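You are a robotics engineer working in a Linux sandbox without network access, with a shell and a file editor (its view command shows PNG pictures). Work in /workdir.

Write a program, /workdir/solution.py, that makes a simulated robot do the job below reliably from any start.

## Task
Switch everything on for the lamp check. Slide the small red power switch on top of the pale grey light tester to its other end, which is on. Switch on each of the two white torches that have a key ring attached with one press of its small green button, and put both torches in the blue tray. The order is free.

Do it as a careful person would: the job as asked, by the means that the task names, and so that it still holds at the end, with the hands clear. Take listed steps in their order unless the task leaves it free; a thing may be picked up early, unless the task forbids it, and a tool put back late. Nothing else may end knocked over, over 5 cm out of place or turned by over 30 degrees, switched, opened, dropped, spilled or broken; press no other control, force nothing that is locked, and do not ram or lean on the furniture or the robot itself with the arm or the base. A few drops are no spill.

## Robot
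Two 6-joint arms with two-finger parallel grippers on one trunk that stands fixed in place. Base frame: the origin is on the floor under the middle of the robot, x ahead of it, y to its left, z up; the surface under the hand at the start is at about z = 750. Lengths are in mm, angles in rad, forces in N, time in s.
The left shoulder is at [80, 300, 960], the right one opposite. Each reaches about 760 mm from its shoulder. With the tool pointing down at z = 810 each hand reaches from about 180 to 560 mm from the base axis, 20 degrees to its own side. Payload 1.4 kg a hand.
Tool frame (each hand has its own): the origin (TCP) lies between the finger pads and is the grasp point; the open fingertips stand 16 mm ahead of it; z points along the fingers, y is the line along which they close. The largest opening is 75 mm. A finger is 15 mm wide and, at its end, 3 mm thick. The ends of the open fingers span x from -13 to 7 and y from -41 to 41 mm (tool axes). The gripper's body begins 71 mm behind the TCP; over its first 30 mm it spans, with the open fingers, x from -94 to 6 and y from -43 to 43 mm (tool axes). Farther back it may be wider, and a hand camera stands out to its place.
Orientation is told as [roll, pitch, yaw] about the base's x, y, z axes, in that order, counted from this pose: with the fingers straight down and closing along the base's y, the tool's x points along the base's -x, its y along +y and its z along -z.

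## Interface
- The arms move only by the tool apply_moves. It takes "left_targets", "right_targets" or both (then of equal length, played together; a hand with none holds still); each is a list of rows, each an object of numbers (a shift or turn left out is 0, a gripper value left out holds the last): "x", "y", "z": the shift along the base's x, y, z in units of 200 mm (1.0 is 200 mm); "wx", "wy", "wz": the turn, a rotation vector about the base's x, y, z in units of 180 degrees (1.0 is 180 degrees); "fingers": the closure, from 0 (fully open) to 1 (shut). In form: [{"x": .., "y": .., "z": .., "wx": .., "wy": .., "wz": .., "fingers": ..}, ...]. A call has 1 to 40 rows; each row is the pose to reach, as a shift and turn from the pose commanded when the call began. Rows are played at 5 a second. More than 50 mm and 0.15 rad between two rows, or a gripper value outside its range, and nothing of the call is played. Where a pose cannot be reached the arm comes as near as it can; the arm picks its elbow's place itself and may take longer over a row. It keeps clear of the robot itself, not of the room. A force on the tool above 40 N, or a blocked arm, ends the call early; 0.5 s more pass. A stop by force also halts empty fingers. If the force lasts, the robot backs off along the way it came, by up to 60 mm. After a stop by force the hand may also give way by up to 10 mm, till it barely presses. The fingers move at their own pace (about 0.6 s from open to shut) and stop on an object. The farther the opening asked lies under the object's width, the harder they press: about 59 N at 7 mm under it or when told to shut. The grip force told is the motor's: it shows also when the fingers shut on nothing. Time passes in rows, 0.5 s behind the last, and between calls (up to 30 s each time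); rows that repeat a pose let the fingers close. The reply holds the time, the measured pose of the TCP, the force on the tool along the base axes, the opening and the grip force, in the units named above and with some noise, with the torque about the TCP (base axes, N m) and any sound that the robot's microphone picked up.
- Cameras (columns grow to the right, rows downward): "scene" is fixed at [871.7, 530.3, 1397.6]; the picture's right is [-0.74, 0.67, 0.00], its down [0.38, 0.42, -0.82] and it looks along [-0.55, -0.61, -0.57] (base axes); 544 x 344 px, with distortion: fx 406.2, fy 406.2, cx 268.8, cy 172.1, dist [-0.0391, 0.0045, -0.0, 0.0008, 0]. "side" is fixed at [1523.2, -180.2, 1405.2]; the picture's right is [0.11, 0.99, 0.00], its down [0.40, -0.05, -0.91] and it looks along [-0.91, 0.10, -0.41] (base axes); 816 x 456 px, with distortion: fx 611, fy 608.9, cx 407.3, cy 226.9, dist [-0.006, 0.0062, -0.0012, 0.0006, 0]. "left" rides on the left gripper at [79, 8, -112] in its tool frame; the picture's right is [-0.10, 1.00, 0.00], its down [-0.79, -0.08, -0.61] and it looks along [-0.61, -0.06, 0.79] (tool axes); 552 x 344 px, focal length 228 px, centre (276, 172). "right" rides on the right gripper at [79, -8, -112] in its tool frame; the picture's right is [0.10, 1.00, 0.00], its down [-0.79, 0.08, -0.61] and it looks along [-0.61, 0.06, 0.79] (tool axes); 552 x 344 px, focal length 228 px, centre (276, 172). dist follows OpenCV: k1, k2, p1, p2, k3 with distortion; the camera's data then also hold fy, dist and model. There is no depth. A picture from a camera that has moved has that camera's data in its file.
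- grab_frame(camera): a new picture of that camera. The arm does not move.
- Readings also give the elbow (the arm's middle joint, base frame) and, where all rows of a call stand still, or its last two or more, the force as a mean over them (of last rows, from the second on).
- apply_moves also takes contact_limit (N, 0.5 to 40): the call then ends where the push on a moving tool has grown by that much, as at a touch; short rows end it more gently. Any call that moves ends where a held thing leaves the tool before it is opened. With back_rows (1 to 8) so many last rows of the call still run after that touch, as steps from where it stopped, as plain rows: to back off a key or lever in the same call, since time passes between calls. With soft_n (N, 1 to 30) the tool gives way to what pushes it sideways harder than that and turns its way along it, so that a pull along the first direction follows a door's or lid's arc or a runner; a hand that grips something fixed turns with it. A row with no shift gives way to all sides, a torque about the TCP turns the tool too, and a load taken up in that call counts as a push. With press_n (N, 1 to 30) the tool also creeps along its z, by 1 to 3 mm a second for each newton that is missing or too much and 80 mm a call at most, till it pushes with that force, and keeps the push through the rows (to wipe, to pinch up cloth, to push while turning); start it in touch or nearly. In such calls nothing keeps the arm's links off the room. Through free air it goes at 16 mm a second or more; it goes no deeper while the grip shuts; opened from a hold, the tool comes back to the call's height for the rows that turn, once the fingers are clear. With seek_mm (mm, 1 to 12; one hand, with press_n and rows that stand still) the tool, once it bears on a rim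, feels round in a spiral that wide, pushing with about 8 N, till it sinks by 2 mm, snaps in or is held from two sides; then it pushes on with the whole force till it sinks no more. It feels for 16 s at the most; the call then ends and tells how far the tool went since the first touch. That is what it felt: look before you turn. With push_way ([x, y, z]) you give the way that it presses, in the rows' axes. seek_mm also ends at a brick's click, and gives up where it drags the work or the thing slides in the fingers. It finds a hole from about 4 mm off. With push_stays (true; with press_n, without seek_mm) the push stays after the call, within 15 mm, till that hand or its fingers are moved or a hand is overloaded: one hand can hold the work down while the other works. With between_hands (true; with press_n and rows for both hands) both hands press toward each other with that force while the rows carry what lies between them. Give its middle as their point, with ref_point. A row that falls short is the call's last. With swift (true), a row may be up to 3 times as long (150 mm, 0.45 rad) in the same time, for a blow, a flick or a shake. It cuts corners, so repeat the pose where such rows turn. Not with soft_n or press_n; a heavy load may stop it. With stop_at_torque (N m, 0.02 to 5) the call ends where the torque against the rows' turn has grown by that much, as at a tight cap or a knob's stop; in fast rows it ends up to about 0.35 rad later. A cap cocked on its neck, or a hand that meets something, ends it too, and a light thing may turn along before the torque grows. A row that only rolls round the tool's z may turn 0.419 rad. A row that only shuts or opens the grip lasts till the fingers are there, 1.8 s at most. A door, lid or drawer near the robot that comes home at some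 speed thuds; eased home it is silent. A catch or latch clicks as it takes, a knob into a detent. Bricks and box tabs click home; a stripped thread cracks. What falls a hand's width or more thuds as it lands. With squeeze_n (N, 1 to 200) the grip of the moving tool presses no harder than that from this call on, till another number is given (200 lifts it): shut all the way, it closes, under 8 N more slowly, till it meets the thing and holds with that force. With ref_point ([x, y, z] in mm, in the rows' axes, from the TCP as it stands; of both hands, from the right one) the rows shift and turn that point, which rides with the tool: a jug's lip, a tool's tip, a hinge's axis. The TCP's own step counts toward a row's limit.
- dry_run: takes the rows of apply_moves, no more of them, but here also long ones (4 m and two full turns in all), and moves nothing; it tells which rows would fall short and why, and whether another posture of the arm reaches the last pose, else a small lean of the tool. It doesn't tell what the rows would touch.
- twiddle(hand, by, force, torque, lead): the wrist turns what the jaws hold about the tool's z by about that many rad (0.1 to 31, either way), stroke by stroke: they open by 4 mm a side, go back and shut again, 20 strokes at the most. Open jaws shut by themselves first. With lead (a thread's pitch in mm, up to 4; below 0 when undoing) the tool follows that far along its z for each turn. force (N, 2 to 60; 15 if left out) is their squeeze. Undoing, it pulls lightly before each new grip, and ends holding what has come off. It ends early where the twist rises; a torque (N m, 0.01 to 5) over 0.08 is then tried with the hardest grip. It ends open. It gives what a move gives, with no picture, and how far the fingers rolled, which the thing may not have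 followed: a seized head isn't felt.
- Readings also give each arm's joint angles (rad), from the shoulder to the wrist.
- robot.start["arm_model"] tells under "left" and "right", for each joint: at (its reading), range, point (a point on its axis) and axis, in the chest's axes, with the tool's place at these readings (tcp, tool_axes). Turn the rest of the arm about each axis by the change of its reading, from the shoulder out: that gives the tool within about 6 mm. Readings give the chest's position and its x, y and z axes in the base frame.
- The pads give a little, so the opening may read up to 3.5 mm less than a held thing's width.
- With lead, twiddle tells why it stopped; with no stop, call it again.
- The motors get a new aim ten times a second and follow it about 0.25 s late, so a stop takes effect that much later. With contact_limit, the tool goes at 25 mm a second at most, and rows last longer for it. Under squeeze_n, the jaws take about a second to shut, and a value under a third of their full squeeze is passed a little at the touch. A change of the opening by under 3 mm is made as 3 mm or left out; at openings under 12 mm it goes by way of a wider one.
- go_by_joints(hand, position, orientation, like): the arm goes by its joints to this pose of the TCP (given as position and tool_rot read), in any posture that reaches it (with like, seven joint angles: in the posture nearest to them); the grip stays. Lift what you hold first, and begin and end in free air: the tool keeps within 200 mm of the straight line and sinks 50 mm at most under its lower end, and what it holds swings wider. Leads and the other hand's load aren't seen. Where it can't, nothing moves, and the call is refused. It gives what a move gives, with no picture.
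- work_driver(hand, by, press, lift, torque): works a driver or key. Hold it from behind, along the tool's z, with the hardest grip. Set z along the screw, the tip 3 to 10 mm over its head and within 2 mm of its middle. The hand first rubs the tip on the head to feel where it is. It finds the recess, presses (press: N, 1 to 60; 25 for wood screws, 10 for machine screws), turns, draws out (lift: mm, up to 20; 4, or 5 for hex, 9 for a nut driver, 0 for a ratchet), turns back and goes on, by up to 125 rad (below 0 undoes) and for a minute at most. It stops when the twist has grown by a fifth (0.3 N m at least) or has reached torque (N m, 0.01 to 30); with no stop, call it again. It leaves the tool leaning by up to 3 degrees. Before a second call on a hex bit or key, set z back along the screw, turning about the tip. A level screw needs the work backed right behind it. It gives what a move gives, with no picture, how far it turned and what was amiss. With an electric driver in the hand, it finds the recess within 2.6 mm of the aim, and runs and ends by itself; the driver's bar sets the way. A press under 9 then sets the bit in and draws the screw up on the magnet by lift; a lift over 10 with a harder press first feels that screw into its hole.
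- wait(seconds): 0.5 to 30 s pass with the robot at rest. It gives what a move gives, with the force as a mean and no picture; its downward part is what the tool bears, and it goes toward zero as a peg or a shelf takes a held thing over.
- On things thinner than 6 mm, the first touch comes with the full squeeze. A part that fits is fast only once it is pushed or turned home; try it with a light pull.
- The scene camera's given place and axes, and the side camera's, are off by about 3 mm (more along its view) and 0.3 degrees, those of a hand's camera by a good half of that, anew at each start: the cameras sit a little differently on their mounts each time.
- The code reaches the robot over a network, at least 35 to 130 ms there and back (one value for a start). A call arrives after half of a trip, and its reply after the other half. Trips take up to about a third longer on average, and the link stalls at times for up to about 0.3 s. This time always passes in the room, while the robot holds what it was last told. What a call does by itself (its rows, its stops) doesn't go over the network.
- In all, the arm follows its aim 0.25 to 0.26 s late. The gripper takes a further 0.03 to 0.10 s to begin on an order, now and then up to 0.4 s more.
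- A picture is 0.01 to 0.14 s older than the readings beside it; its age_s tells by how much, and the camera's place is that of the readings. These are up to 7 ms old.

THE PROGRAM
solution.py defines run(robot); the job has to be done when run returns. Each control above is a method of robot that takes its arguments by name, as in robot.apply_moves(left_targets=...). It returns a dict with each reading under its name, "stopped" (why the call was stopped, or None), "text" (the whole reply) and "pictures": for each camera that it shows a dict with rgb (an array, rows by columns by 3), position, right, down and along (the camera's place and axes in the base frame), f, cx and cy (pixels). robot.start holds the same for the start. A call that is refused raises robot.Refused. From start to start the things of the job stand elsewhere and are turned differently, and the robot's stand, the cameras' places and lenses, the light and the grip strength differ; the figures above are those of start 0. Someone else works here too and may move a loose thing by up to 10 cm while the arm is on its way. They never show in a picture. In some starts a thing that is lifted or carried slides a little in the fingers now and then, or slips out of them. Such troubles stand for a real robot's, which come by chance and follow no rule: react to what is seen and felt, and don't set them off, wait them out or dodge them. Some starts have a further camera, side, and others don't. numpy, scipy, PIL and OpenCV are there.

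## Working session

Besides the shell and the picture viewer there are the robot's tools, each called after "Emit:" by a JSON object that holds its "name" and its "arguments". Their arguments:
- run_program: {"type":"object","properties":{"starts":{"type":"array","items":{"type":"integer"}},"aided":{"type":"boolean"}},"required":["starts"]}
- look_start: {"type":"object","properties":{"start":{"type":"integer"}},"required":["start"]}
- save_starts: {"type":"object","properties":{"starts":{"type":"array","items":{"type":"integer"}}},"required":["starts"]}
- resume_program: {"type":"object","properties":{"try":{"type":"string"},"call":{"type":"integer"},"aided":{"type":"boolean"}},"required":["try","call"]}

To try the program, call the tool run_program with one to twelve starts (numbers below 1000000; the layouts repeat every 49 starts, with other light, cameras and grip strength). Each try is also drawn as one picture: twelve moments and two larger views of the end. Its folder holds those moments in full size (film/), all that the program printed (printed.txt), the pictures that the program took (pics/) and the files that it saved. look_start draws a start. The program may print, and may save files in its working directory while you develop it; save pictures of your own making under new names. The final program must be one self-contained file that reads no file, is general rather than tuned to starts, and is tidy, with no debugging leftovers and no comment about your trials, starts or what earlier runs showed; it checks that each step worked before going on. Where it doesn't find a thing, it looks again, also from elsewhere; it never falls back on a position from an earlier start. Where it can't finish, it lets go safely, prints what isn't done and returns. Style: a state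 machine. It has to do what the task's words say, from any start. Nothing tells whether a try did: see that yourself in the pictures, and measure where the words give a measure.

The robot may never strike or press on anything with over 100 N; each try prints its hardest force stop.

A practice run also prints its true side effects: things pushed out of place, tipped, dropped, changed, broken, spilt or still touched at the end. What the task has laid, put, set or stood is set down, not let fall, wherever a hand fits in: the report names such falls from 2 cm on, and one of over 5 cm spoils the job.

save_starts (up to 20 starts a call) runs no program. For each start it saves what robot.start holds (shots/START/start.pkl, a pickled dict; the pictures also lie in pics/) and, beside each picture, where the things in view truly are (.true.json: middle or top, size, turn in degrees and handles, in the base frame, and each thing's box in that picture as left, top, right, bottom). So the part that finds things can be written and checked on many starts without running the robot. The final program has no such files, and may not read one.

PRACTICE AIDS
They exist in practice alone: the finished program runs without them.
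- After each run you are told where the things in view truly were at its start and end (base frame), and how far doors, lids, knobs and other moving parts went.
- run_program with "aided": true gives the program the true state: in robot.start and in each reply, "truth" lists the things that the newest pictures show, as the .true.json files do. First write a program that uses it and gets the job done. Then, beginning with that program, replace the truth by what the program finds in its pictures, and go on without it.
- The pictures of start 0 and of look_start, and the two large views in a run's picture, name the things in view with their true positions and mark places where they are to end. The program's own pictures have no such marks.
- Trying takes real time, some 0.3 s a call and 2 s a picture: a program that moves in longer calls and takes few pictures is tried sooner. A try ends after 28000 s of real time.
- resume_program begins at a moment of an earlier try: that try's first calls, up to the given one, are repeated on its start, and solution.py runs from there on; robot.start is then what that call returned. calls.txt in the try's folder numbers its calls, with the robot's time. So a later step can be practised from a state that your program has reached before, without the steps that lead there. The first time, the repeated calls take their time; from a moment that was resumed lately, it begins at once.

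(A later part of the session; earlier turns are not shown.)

Emit:
{"name": "run_program", "arguments": {"starts": [5], "aided": true}}

```text
start 5: the program ran to its end; ended at 133 s after 109 calls; force stops 0; side effects: none; picture: runs/007_start5/film.png
truly, at the start (base frame, mm): tester power slider middle [547.0, 171.0, 817.0], slid to 0.0 (shut 0.0, open 10.0); torch middle [376.0, -88.0, 762.0], turned 140.0 degrees; blue parts tray middle [456.0, -327.0, 770.0], turned 23.0 degrees; torch middle [541.0, 25.0, 762.0], turned 167.0 degrees; light tester middle [490.0, 200.0, 781.0], turned -90.0 degrees; press lever middle [639.0, 462.0, 1002.0], turned to -0.0 degrees (shut 0.0, open 100.0); press ram middle [690.0, 420.0, 910.0], slid to -0.0 (shut 0.0, open 52.0); screw jar middle [560.0, 610.0, 780.0], turned 90.0 degrees; mating upper half middle [670.0, 88.0, 757.0], turned 41.0 degrees; torch middle [640.0, 570.0, 762.0], turned 159.0 degrees; hair tie middle [767.0, -412.0, 811.0], turned 90.0 degrees; light module middle [681.0, -70.0, 755.0], turned -96.0 degrees; steel parts dish middle [400.0, 670.0, 767.0], turned 90.0 degrees; light module middle [720.0, -109.0, 755.0], turned -80.0 degrees; tuck box lid middle [770.0, -420.0, 804.0], turned to -0.0 degrees (shut 0.0, open 150.0); lower shell middle [685.0, 49.0, 757.0], turned 71.0 degrees
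truly, at the end (base frame, mm): tester power slider middle [547.0, 171.0, 817.0], slid to 0.0 (shut 0.0, open 10.0); torch button middle [378.0, -83.0, 764.0], slid to -0.0 (shut 0.0, open 1.0); torch middle [374.0, -95.0, 762.0], turned 130.0 degrees; blue parts tray middle [456.0, -327.0, 770.0], turned 23.0 degrees; torch middle [541.0, 25.0, 762.0], turned 167.0 degrees; light tester middle [490.0, 200.0, 781.0], turned -90.0 degrees; press lever middle [639.0, 462.0, 1002.0], turned to -0.0 degrees (shut 0.0, open 100.0); press ram middle [690.0, 420.0, 910.0], slid to -0.0 (shut 0.0, open 52.0); light module middle [681.0, -70.0, 755.0], turned -96.0 degrees; light module middle [684.0, -11.0, 757.0], turned -131.0 degrees; lower shell middle [685.0, 49.0, 757.0], turned 71.0 degrees; mating upper half middle [670.0, 88.0, 757.0], turned 41.0 degrees; light module middle [720.0, -109.0, 755.0], turned -80.0 degrees; light module middle [716.0, -27.0, 757.0], turned -106.0 degrees; light module middle [723.0, -55.0, 757.0], turned 59.0 degrees; screw jar middle [560.0, 610.0, 780.0], turned 90.0 degrees
truly, parts that move: tester power slider slides from 0 (shut) to 10 (open) mm: 0 at the start, 0 to 0 on the way, 0 at the end; press lever turns from 0 (shut) to 100 (open) degrees: -0 at the start, -0 to -0 on the way, -0 at the end; press ram slides from 0 (shut) to 52 (open) mm: -0 at the start, -0 to -0 on the way, -0 at the end; tuck box lid turns from 0 (shut) to 150 (open) degrees: -0 at the start, -0 to -0 on the way, -0 at the end; torch button slides from 0 (shut) to 1 (open) mm: -0 at the start, -0 to 0.8 on the way, -0 at the end
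2] 137.5 1 0.98 free z 762.7 fix [ 1.1 -6.4 -1.5] [-1.1  1.4 -1.1]
   settle 4 [-0.4 -0.3 -0.1]
torch True [375.  -90.2 762.2] 137.4 1 1.0 free z 762.9 fix [ 0.6 -6.1 -1.4] [-1.   1.4 -1.1]
   settle 2 [-0.4  0.1 -0.1]
torch True [375.1 -90.2 762.2] 137.4 1 0.94 free z 762.4 fix [ 0.3 -6.1 -1.1] [-1.1  1.5 -1. ]
   settle 7 [-1.  -0.9 -0.7]
x 13 dy 0 force 3 width 29.8 4.4 [-0.0]
torch True [375.6 -80.  762.2] -6.3 1 0.4 free z 758.3 fix [ 0.4 -6.2 -1. ] [-1.   1.4 -1.1]
   moved [ 6.5 -7.9  0. ] -143.7 [-0.0]
x 13 dy 0 force 8 width 29.5 5.9 [-0.0]
x 13 dy 0 force 15 width 29.2 14.6 [0.1]
x 13 dy 0 force 30 width 29.0 27.2 [0.2]
torch True [375.4 -80.2 762.2] -6.9 1 0.38 free z 758.3 fix [ 0.4 -6.4 -1.1] [-1.1  1.4 -1.1]
   moved [ 6.5 -7.6  0. ] -144.3 [0.2]
torch True [373.4 -91.9 762.2] 135.6 1 1.0 free z 762.9 fix [ 1.2 -6.7 -1.4] [-1.   1.4 -1.3]
   settle 1 [-0.6  0.7  0.2]
torch True [373.3 -92.  762.2] 135.7 1 1.0 free z 763.0 fix [ 0.4 -5.8 -1.6] [-1.   1.4 -0.9]
   settle 5 [-0.3  0.1  0. ]
torch True [373.4 -91.9 762.2] 135.6 1 0.96 free z 762.4 fix [ 1.  -6.9 -0.8] [-1.   1.4 -1.2]
   settle 5 [ 0.  -0.3  0.1]
x 11 dy 0 force 3 width 30.5 3.0 [-0.0]
torch True [368.2 -99.4 762.2] 125.2 -1 0.35 free z 763.7 fix [ 0.5 -6.5 -1.3] [-1.1  1.4 -1.2]
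   moved [-1.5  9.   0. ] -10.4 [-0.0]
x 11 dy 0 force 8 width 30.2 6.8 [-0.0]
x 11 dy 0 force 15 width 30.0 15.8 [-0.0]
   >> 79 apply_moves ['heard: click']
x 11 dy 0 force 30 width 29.0 27.4 [0.5]
torch True [366.9 -93.1 762.2] 303.5 1 0.44 free z 764.8 fix [ 0.7 -7.  -1.3] [-1.1  1.4 -1.2]
   moved [3.8 5.4 0. ] 167.9 []
torch True [375.  -94.2 762.2] 129.9 1 0.97 free z 763.0 fix [ 1.  -6.4 -1.3] [-1.1  1.4 -1.1]
   settle 1 [ 0.7 -0.7 -0. ]
torch True [374.9 -94.3 762.2] 129.8 1 0.99 free z 763.2 fix [ 0.1 -5.6 -1.5] [-1.   1.5 -0.9]
   settle 7 [-0.3 -0.1 -0. ]
torch True [375.  -94.4 762.2] 129.8 1 0.97 free z 762.9 fix [ 0.1 -6.1 -1.4] [-1.   1.5 -1. ]
   settle 5 [-0.1 -0.1 -0.4]
x 9 dy 0 force 3 width 30.5 6.1 [-0.0]
torch True [373.8 -81.3 762.2] 355.4 -1 0.31 free z 759.8 fix [ 0.6 -5.8 -0.8] [-1.   1.3 -1. ]
   moved [10.8 -7.5  0. ] 225.6 [-0.0]
x 9 dy 0 force 8 width 30.5 6.4 [-0.0]
x 9 dy 0 force 15 width 30.2 15.2 [-0.0]
x 9 dy 0 force 30 width 30.0 28.0 [-0.0]
torch True [373.9 -81.4 762.2] 355.3 -1 0.28 free z 759.4 fix [ 0.6 -5.8 -0.8] [-1.   1.3 -1. ]
   moved [10.7 -7.4  0. ] 225.4 [-0.0]
torch True [373.4 -95.5 762.2] 129.4 1 1.0 free z 763.3 fix [ 1.  -6.7 -1.3] [-1.   1.4 -1.2]
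```

```bash
cd /workdir; ls; wc -l src/*.py dev/*.py tools/*.py; cat src/10_core.py
```

```text
dev
pics
runs
shots
solution.py
src
start0
tools
v
  177 src/10_core.py
  115 src/20_bench.py
   77 src/30_hand.py
  111 src/40_torch.py
  145 src/60_arm.py
   48 dev/arm.py
   38 dev/base.py
   20 dev/e1.py
   29 dev/e2.py
   15 dev/e3.py
   32 dev/e4.py
   21 dev/kin.py
   13 dev/logwrap.py
   16 tools/crop.py
   44 tools/geo.py
   15 tools/lst.py
   15 tools/mont.py
   60 tools/reg.py
   12 tools/zoom.py
 1003 total
import copy
import math

import cv2
import numpy as np
from scipy.optimize import least_squares
from scipy.spatial.transform import Rotation

# ---------------------------------------------------------------- geometry (mm, rad)

BENCH_Z = 750.0
UP = np.array([0.0, 0.0, 1.0])
TOOL_DOWN = np.diag([-1.0, 1.0, -1.0])
SIDE = {"left": 1, "right": -1}
rad = math.radians


def rot_x(a):
    c, s = math.cos(a), math.sin(a)
    return np.array([[1, 0, 0], [0, c, -s], [0, s, c]])


def rot_y(a):
    c, s = math.cos(a), math.sin(a)
    return np.array([[c, 0, s], [0, 1, 0], [-s, 0, c]])


def rot_z(a):
    c, s = math.cos(a), math.sin(a)
    return np.array([[c, -s, 0], [s, c, 0], [0, 0, 1]])


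def to_rotvec(R):
    return Rotation.from_matrix(R).as_rotvec()


def from_rotvec(v):
    return Rotation.from_rotvec(v).as_matrix()


def norm(v):
    return float(np.linalg.norm(v))


def wrap(a):
    return (a + math.pi) % (2 * math.pi) - math.pi


def heading(a):
    return np.array([math.cos(a), math.sin(a), 0.0])


def tool_axes(yaw, pitch=0.0, roll=0.0):
    """Fingers down, camera behind; pitch leans the fingers forward, roll to the left."""
    return rot_z(yaw) @ rot_x(roll) @ rot_y(-pitch) @ TOOL_DOWN


def plane_grid(x0, y0, rows, cols, step, z):
    xs, ys = np.meshgrid(x0 + step * np.arange(rows), y0 + step * np.arange(cols), indexing="ij")
    return np.stack([xs, ys, np.full_like(xs, z, float)], -1)


def blur(a, sigma):
    return cv2.GaussianBlur(np.asarray(a, np.float32), (0, 0), sigma)


def grow(mask, pixels):
    disc = cv2.getStructuringElement(cv2.MORPH_ELLIPSE, (2 * pixels + 1,) * 2)
    return cv2.dilate(mask.astype(np.uint8), disc) > 0


def sample(image, uv):
    """Values of an image at an array (a, b, 2) of pixel positions."""
    uv = uv.astype(np.float32)
    return cv2.remap(image, uv[..., 0], uv[..., 1], cv2.INTER_LINEAR)


# ---------------------------------------------------------------- arm kinematics

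UPPER_ARM, FOREARM, ELBOW_BEND, WRIST, HAND, HAND_OFFSET = 264.0, 252.3, 0.240, 73.9, 166.5, 44.0
JOINT_LOW = np.array([-1.9, -0.5, 0.55, -1.3, -1.25, -1.88])
JOINT_HIGH = np.array([1.9, 1.85, 2.75, 1.36, 1.25, 1.88])


def shoulder(hand):
    return np.array([60.0, 300.0 * SIDE[hand], 960.0])


def inverse(hand, p, R):
    """Joint angles for a tool pose, or None if it is out of reach."""
    w = p - HAND * R[:, 2] - HAND_OFFSET * R[:, 0] - shoulder(hand)
    azimuth = math.atan2(w[1], w[0])
    out, across = heading(azimuth), heading(azimuth + math.pi / 2)
    lean = float(np.clip(R[:, 2] @ across, -1, 1))
    pitch = math.atan2(R[:, 2] @ out, R[2, 2]) % (2 * math.pi)
    r, z = w @ out - 20 - WRIST * math.sin(pitch), w[2] - WRIST * math.cos(pitch)
    c = (r * r + z * z - UPPER_ARM ** 2 - FOREARM ** 2) / (2 * UPPER_ARM * FOREARM)
    if abs(c) > 1:
        return None
    elbow = math.acos(c)
    lift = math.atan2(r, z) - math.atan2(FOREARM * math.sin(elbow), UPPER_ARM + FOREARM * c)
    roll = math.atan2(-across @ R[:, 0], across @ R[:, 1])
    return np.array([azimuth, lift, elbow + ELBOW_BEND, pitch - lift - elbow - ELBOW_BEND,
                     math.asin(lean), -roll])


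def arm_points(hand, q):
    """Shoulder, elbow and the two wrist joints."""
    angles = [math.pi / 2, q[1], q[1] + q[2] - ELBOW_BEND, q[1] + q[2] + q[3]]
    links = [[n * math.sin(a), 0, n * math.cos(a)] for n, a in zip((20, UPPER_ARM, FOREARM, WRIST), angles)]
    return np.cumsum(links, 0) @ rot_z(q[0]).T + shoulder(hand)


def forward(hand, q):
    R = rot_z(q[0]) @ rot_y(q[1] + q[2] + q[3]) @ rot_x(-q[4]) @ rot_z(q[5])
    return arm_points(hand, q)[-1] + HAND * R[:, 2] + HAND_OFFSET * R[:, 0], R


def joint_margin(hand, p, R):
    """How far the pose is inside the comfortable joint ranges; negative outside."""
    q = inverse(hand, p, R)
    return -1.0 if q is None else float(np.minimum(q - JOINT_LOW, JOINT_HIGH - q).min())


# ---------------------------------------------------------------- cameras

class View:
    """A picture with its camera; `hidden` marks the pixels that the own gripper covers."""

    def __init__(self, picture):
        self.rgb = np.asarray(picture["rgb"])
        self.c = np.array(picture["position"], float)
        axes = np.array([picture["right"], picture["down"], picture["along"]], float).T
        self.R = Rotation.from_matrix(axes).as_matrix()
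        self.f = np.array([picture["f"], picture.get("fy", picture["f"])], float)
        self.centre = np.array([picture["cx"], picture["cy"]], float) - 0.5
        self.dist = np.array(picture.get("dist", [0.0] * 5), float)
        self.hidden = np.zeros(self.rgb.shape[:2], bool)

    def placed(self, c, R):
        view = copy.copy(self)
        view.c, view.R = c, R
        return view

    def project(self, points):
        q = (np.asarray(points, float) - self.c) @ self.R
        depth = np.maximum(q[..., 2], 1.0)
        x, y = q[..., 0] / depth, q[..., 1] / depth
        if self.dist.any():
            k1, k2, p1, p2, k3 = self.dist
            r = np.minimum(x * x + y * y, 2.0)
            x, y = x * k + 2 * p1 * x * y + p2 * (r + 2 * x * x), y * k + p1 * (r + 2 * y * y) + 2 * p2 * x * y
        return np.stack([x, y], -1) * self.f + self.centre

    def on_plane(self, uv, z):
        """The points at height z that these pixels show."""
        n = (np.asarray(uv, float) - self.centre) / self.f
        if self.dist.any():
            n = cv2.undistortPoints(n.reshape(-1, 1, 2), np.eye(3), self.dist).reshape(n.shape)
        ray = np.concatenate([n, np.ones(n.shape[:-1] + (1,))], -1) @ self.R.T
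        return self.c + ray * ((z - self.c[2]) / np.minimum(ray[..., 2:], -1e-3))

    def shows(self, uv, border=1):
        """Whether pixels lie in the picture and clear of the gripper."""
        rows, cols = self.hidden.shape
        u, v = uv[..., 0], uv[..., 1]
        inside = (u >= border) & (u <= cols - 1 - border) & (v >= border) & (v <= rows - 1 - border)
        return inside & ~self.hidden[np.clip(v, 0, rows - 1).round().astype(int),
                                     np.clip(u, 0, cols - 1).round().astype(int)]

    def pixel_size(self, points):
        """Millimetres of a level surface per pixel at these points."""
        d = np.asarray(points, float) - self.c
        return np.sqrt(np.maximum(d @ self.R[:, 2], 1) ** 3 / np.maximum(-d[..., 2], 1)) / self.f[0]
```

```bash
cd /workdir; cat src/20_bench.py src/30_hand.py src/40_torch.py
```

```text
# ---------------------------------------------------------------- camera pose from the bench's print

class BenchMap:
    """A top view of the print on the bench, built from the pictures of this run.

    The joint readings place a hand camera only roughly; matching its picture with
    this map gives its true pose.
    """

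    STEP = 1.5

    def __init__(self):
        self.grid = plane_grid(60, -660, 540, 880, self.STEP, BENCH_Z)
        self.total = np.zeros(self.grid.shape[:2], np.float32)
        self.weight = np.zeros_like(self.total)

    def _window(self, view):
        """The part of the map that a view can show sharply."""
        reach = 2.2 * (view.c[2] - BENCH_Z)
        middle = view.c[:2] + 0.6 * reach * view.R[:2, 2]
        lo = np.maximum((middle - reach - self.grid[0, 0, :2]) / self.STEP, 0).astype(int)
        hi = np.maximum((middle + reach - self.grid[0, 0, :2]) / self.STEP, 1).astype(int)
        return slice(lo[0], hi[0]), slice(lo[1], hi[1])

    def _flatten(self, view, grid):
        """The print's contrast on the grid, and where it is seen."""
        rgb = blur(view.rgb, 0.5)
        r, g, b = np.moveaxis(rgb, -1, 0)
        things = (rgb.min(2) > 165) | (b > 1.6 * r + 15) | (g > 1.2 * np.maximum(r, b) + 5) | (r > 2 * g + 10)
        uv = view.project(grid)
        ray = grid - view.c
        seen = view.shows(uv) & (sample(grow(things, 2).astype(np.float32), uv) < 0.01)
        seen &= -ray[..., 2] > 0.33 * np.linalg.norm(ray, axis=-1)
        ink = sample((r - b) / (rgb.mean(2) + 40), uv)
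        wide = 15 / self.STEP
        return (ink - blur(ink * seen, wide) / (blur(seen, wide) + 1e-3)) * seen, seen

    def add(self, view):
        window = self._window(view)
        ink, seen = self._flatten(view, self.grid[window])
        weight = seen / (view.pixel_size(self.grid[window]) ** 2 + 2)
        # Things off the bench's plane would blur the map: a view counts where it agrees with it.
        old, new = blur(self.total[window] / (self.weight[window] + 1e-6), 1.5), blur(ink, 1.5)
        agreement = blur(old * new, 8) / np.sqrt(blur(old * old, 8) * blur(new * new, 8) + 1e-8)
        weight *= np.where(self.weight[window] > 0, np.clip(agreement / 0.4 - 1, 0.15, 1) ** 2, 1)
        self.total[window] += weight * ink
        self.weight[window] += weight

    def _matches(self, view, half, radius, sigma):
        """Pairs of bench points: where the view puts a patch, and where the map has it."""
        window = self._window(view)
        grid, known = self.grid[window], self.weight[window] > 0
        ink, seen = self._flatten(view, grid)
        ink = blur(ink, sigma / self.STEP)
        reference = blur(self.total[window] / (self.weight[window] + 1e-6), sigma / self.STEP)
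        h, r = int(half / self.STEP), math.ceil(radius / self.STEP)
        offsets = np.arange(-h, h)
        here, there = [], []
        for i in range(h + r, ink.shape[0] - h - r, h):
            for j in range(h + r, ink.shape[1] - h - r, h):
                box = slice(i - h, i + h), slice(j - h, j + h)
                patch = ink[box]
                if seen[box].mean() < 0.65 or known[box].mean() < 0.6 or patch.std() < 0.008:
                    continue
                fit = cv2.matchTemplate(reference[i - h - r:i + h + r, j - h - r:j + h + r], patch,
                                        cv2.TM_CCOEFF_NORMED)
                _, best, _, (b, a) = cv2.minMaxLoc(fit)
                if best < 0.5 or min(a, b) == 0 or max(a, b) == 2 * r:
                    continue
                shift = [k - r + 0.5 * (lo - hi) / (lo + hi - 2 * best - 1e-9)
                         for k, lo, hi in ((a, fit[a - 1, b], fit[a + 1, b]), (b, fit[a, b - 1], fit[a, b + 1]))]
                energy = patch * patch / (patch * patch).sum()
                middle = grid[i, j] + self.STEP * np.array([energy.sum(1) @ offsets, energy.sum(0) @ offsets, 0])
                here.append(middle)
                there.append(middle + self.STEP * np.array(shift + [0]))
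        return np.array(here), np.array(there)

    def locate(self, view, spread=(8.0, 0.06), search=36):
        """The view at its true pose, or None. spread: the given pose's error (mm, rad)."""
        start, x = view, np.zeros(6)
        scale = np.repeat(spread, 3)
        rng = np.random.default_rng(0)

        def pose(x):
            return start.c + x[:3] * scale[:3], from_rotvec(x[3:] * scale[3:]) @ start.R

        for half, radius, sigma, tolerance in ((36, search, 3.0, 4.0), (27, 9, 2.0, 2.0), (21, 4, 1.5, 1.5)):
            here, there = self._matches(view, half, radius, sigma)
            if len(here) < 8:
                return None
            rays = (here - view.c) @ view.R
            size = np.maximum(view.pixel_size(here), 1)[:, None] ** 0.5

            def misses(x):
                c, R = pose(x)
                d = rays @ R.T
                return (c + d * ((BENCH_Z - c[2]) / np.minimum(d[:, 2:], -1)) - there)[:, :2] / size

            if radius == search:
                e0 = misses(x)
                J = np.stack([(misses(x + 0.1 * e) - e0) / 0.1 for e in np.eye(6)], -1)
                picks = rng.integers(len(here), size=(400, 4))
                A, y = J[picks].reshape(400, 8, 6), e0[picks].reshape(400, 8, 1)
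                trials = -np.linalg.solve(A.swapaxes(1, 2) @ A + np.eye(6), A.swapaxes(1, 2) @ y)[..., 0]
                errors = np.linalg.norm(e0 + np.einsum("nij,tj->tni", J, trials), axis=-1)
                x = trials[np.argmax((errors < tolerance).sum(1) - 0.1 * (trials ** 2).sum(1))]
            x = least_squares(lambda x: np.r_[misses(x).ravel(), 0.3 * x], x, loss="cauchy",
                              f_scale=tolerance / 2).x
            view = start.placed(*pose(x))
        good = np.linalg.norm(misses(x), axis=1) < 1.0
        if good.sum() < max(15, 0.45 * len(good)) or np.linalg.eigvalsh(np.cov(here[good, :2].T))[0] < 20 ** 2:
            return None
        return view


# ---------------------------------------------------------------- the gripper in its own camera

FULL_OPENING = 75.0
# Edges of a finger as the hand camera sees them: tool x, distance outward from the pad, tool z.
FINGER_INNER = np.array([[4.4, -0.1, 14.7], [-5.1, 0.0, 15.0], [-12.6, 0.3, 7.7], [-20.1, 0.5, -0.3],
                         [-27.1, 0.8, -9.6], [-33.1, 1.2, -16.3]])
FINGER_OUTER = np.array([[5.4, 4.0, 11.7], [4.4, 5.5, 7.7], [3.9, 6.8, 2.7], [3.9, 7.7, -2.3],
                         [5.2, 7.8, -9.0], [7.4, 9.4, -19.9], [7.9, 12.0, -27.3], [8.5, 15.7, -37.8]])
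FINGER_ROOT = np.array([[9.0, 24.0, -55.0], [9.0, 0.0, -55.0], [-50.0, 2.0, -45.0], [-50.0, 24.0, -55.0]])


def finger(edge, sign, opening):
    return (edge + [0, opening / 2, 0]) * [1, sign, 1]


class Mount:
    """Where a hand's camera sits in the tool frame, refined from the fingers' outline."""

    SHIFTS = np.arange(-12, 12.01, 0.25)

    def __init__(self, hand):
        s = SIDE[hand]
        self.nominal = np.array([79.0, 8.0 * s, -112.0])
        self.c = self.nominal
        axes = [[-0.0975 * s, 0.9952, 0], [-0.7869, -0.077 * s, -0.6122], [-0.6093, -0.0597 * s, 0.7907]]
        self.R = Rotation.from_matrix(np.array(axes).T).as_matrix()
        self.evidence = []

    def learn(self, view):
        """Takes in a picture with the fingers fully open."""
        view = view.placed(self.nominal, self.R)
        points, normals = [], []
        for sign in (-1, 1):
            for edge, outward in ((FINGER_INNER, -sign), (FINGER_OUTER, sign)):
                corners = finger(edge, sign, FULL_OPENING)
                for a, b in zip(corners, corners[1:]):
                    du, dv = view.project(b) - view.project(a)
                    points += [a + (b - a) * t for t in (0.125, 0.375, 0.625, 0.875)]
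                    normals += [np.array([dv, -du]) * np.sign(dv) * outward / math.hypot(du, dv)] * 4
        points, normals = np.array(points), np.array(normals)
        uv = view.project(points)
        colours = sample(blur(np.sqrt(view.rgb.astype(np.float32)), 0.7),
                         uv[:, None] + normals[:, None] * self.SHIFTS[:, None])
        step = np.linalg.norm(np.roll(colours, -3, 1) - np.roll(colours, 3, 1), axis=2)
        step[:, :3] = step[:, -3:] = 0
        edge = np.maximum(step - np.maximum.reduce([np.roll(step, k, 1) for k in (12, 16, 20)]), 0)
        self.evidence.append(edge / (edge.max(1, keepdims=True) + 0.5))
        edge, rows = np.mean(self.evidence, 0), np.arange(len(points))
        J = np.stack([((view.placed(self.nominal + e, self.R).project(points) - uv) * normals).sum(1)
                      for e in np.eye(3)])
        best = np.zeros(3)
        for span, pitch in ((5.0, 0.5), (0.8, 0.1)):
            line = np.arange(-span, span + 0.01, pitch)
            trials = best + np.stack(np.meshgrid(line, line, line), -1).reshape(-1, 3)
            k = np.clip((trials @ J - self.SHIFTS[0]) / 0.25, 0, len(self.SHIFTS) - 1.01)
            i = k.astype(int)
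            score = (edge[rows, i] * (i + 1 - k) + edge[rows, i + 1] * (k - i)).mean(1)
            best = trials[np.argmax(score - 0.0005 * (trials ** 2).sum(1))]
        self.c = self.nominal + best

    def view(self, picture, p, R, opening):
        """The picture as taken from the tool pose (p, R)."""
        view = View(picture).placed(self.c, self.R)
        hidden = np.zeros(view.hidden.shape, np.uint8)
        for sign in (-1, 1):
            corners = view.project(finger(np.vstack([FINGER_INNER, FINGER_OUTER, FINGER_ROOT]), sign, opening))
            cv2.fillConvexPoly(hidden, cv2.convexHull(corners.round().astype(np.int32)), 1)
        body = [[x, y, z] for x, z in ((5, -58), (-40, -100)) for y in (-opening / 2 - 24, opening / 2 + 24)]
        cv2.fillConvexPoly(hidden, cv2.convexHull(view.project(body).round().astype(np.int32)), 1)
        view.hidden = grow(hidden, 2)
        return view.placed(p + R @ self.c, R @ self.R)

    def tool_pose(self, view):
        R = view.R @ self.R.T
        return view.c - R @ self.c, R


# ---------------------------------------------------------------- the torch

# Cross-sections along the torch, head at +x and button at -y: x, left, right, half height, thickest at.
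TORCH_SECTIONS = np.array([
    [-31.5, 3.2, -1.2, 3.7, 0.8], [-30, 8.5, -7.1, 5.5, 0.7], [-27, 12.4, -10.9, 8.1, 0.6],
    [-23, 15.1, -13.7, 10.4, 0.7], [-18, 16.3, -15.5, 12.7, 2.2], [-12, 16.4, -16.4, 14.2, 3.3],
    [-6, 16.4, -16.3, 14.4, 3.4], [0, 16.0, -15.4, 13.4, 3.3], [4, 15.4, -14.1, 11.1, 3.1],
    [8, 13.0, -12.7, 8.3, 3.1], [11, 12.7, -8.8, 10.7, 2.6], [14, 13.7, -9.8, 11.6, 2.4],
    [18, 14.7, -10.7, 12.5, 2.3], [24, 15.0, -11.0, 13.0, 2.3], [31.5, 15.2, -11.2, 13.2, 2.3]])
TORCH_Z = BENCH_Z + 12.2
BUTTON = np.array([7.6, -12.0, 0.0])


def torch_rings(xs, count):
    left, right, half, thickest = [np.interp(xs, TORCH_SECTIONS[:, 0], column)[:, None]
                                   for column in TORCH_SECTIONS.T[1:]]
    t = np.linspace(0, 2 * math.pi, count, endpoint=False)
    y = thickest + np.where(np.cos(t) > 0, left - thickest, thickest - right) * np.cos(t)
    return np.stack([xs[:, None] + 0 * y, y, half * np.sin(t)], -1)


FINE_RINGS = torch_rings(np.linspace(-31.5, 31.5, 43), 48)
COARSE_RINGS = torch_rings(TORCH_SECTIONS[[0, 2, 4, 6, 8, 10, 12, 14], 0], 16)


def silhouette(rings_uv, shape):
    mask = np.zeros(shape, np.uint8)
    for pair in zip(rings_uv, rings_uv[1:]):
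        cv2.fillConvexPoly(mask, cv2.convexHull((np.vstack(pair) * 16).astype(np.int32)), 1, shift=4)
    return mask


class TorchPose:
    """A torch lying on one of its flat sides; side is +1 with the button on its right, else -1."""

    def __init__(self, p, yaw, side=1):
        self.p, self.yaw, self.side = np.array(p, float), yaw, side

    def place(self, points):
        R = rot_z(self.yaw) @ rot_y(rad(-2.5)) @ rot_x(rad(-10) * self.side)
        return (np.asarray(points, float) * [1, self.side, 1]) @ R.T + self.p

    def shifted(self, d):
        return TorchPose(self.p + [d[0], d[1], d[3] if len(d) > 3 else 0], self.yaw + d[2] / 30, self.side)


def torch_outline(view, pose):
    """Model points on the torch's outline in this view, and the outline's normals."""
    uv = view.project(pose.place(FINE_RINGS))
    fine = 4 * (uv - uv.min((0, 1)) + 3)
    mask = silhouette(fine, (int(fine[..., 1].max()) + 12, int(fine[..., 0].max()) + 12))
    u, v = np.moveaxis(fine.round().astype(int), -1, 0)
    on = cv2.distanceTransform(mask, cv2.DIST_L2, 5)[v, u] < 1.5
    dv, du = np.gradient(blur(mask, 5))
    normals = -np.stack([du[v, u], dv[v, u]], -1)[on]
    return FINE_RINGS[on], normals / (np.linalg.norm(normals, axis=1, keepdims=True) + 1e-9)


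def track_torch(view, pose, searches=(6, 3, 2), free_height=False):
    """Fits the torch's outline to the picture. Gives the pose and the share of the outline that fits."""
    light = blur(view.rgb[..., 1:].mean(2), 0.6)
    for search in searches:
        points, normals = torch_outline(view, pose)
        uv = view.project(pose.place(points))
        t = np.arange(-search - 0.75, search + 0.76, 0.25)
        profile = sample(light, uv[:, None] + normals[:, None] * t[:, None])
        drop = profile[:, :-6] - profile[:, 6:]
        k = drop.argmax(1)
        visible = view.shows(uv, 3)
        found = visible & (drop.max(1) > 12) & (k > 0) & (k < drop.shape[1] - 1)
        if found.sum() < 25:
            return pose, 0.0
        edge = uv + normals * t[3:-3][k][:, None]

        def misses(d):
            return ((view.project(pose.shifted(d).place(points)) - edge) * normals).sum(1)[found]

        fit = least_squares(lambda d: np.r_[misses(d), 0.05 * d], np.zeros(4 if free_height else 3),
                            loss="cauchy", f_scale=search / 4)
        close = np.abs(misses(fit.x)) < 1.0
        pose = pose.shifted(fit.x)
    return pose, close.sum() / max(visible.sum(), 0.6 * len(points))


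def search_torch(view, near, radius, z=TORCH_Z):
    """Poses near a point whose silhouettes match the white of the picture, best first, with scores."""
    step, half = 1.5, 34
    n = half + math.ceil(radius / step)
    grid = plane_grid(near[0] - n * step, near[1] - n * step, 2 * n + 1, 2 * n + 1, step, z)
    uv = view.project(grid)
    seen = view.shows(uv)
    if seen.mean() < 0.3:
        return []
    light = sample(view.rgb.min(2).astype(np.float32), uv)
    dark = np.percentile(light[seen], 30)
    top = np.percentile(light[seen], 100 - 50 * 600 / seen.size)
    white = np.clip((light - dark) / max(top - dark, 50) * 2.5 - 0.8, 0, 1)
    white = np.where(seen, white, 0.3).astype(np.float32)
    ray = np.array([near[0], near[1], z]) - view.c
    found = []
    for yaw in np.radians(np.arange(0, 360, 10)):
        rings = TorchPose([0, 0, 0], yaw).place(COARSE_RINGS)
        flat = (ray + rings) * (ray[2] / (ray[2] + rings[..., 2:])) - ray
        inside = silhouette(flat[..., 1::-1] / step + half, (2 * half + 1,) * 2) > 0
        rim = grow(inside, 4) & ~inside
        score = cv2.matchTemplate(white, (inside / inside.sum() - rim / rim.sum()).astype(np.float32), cv2.TM_CCORR)
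        _, best, _, (j, i) = cv2.minMaxLoc(score)
        found.append((best, TorchPose(grid[i + half, j + half], yaw)))
    return sorted(found, key=lambda item: -item[0])
```

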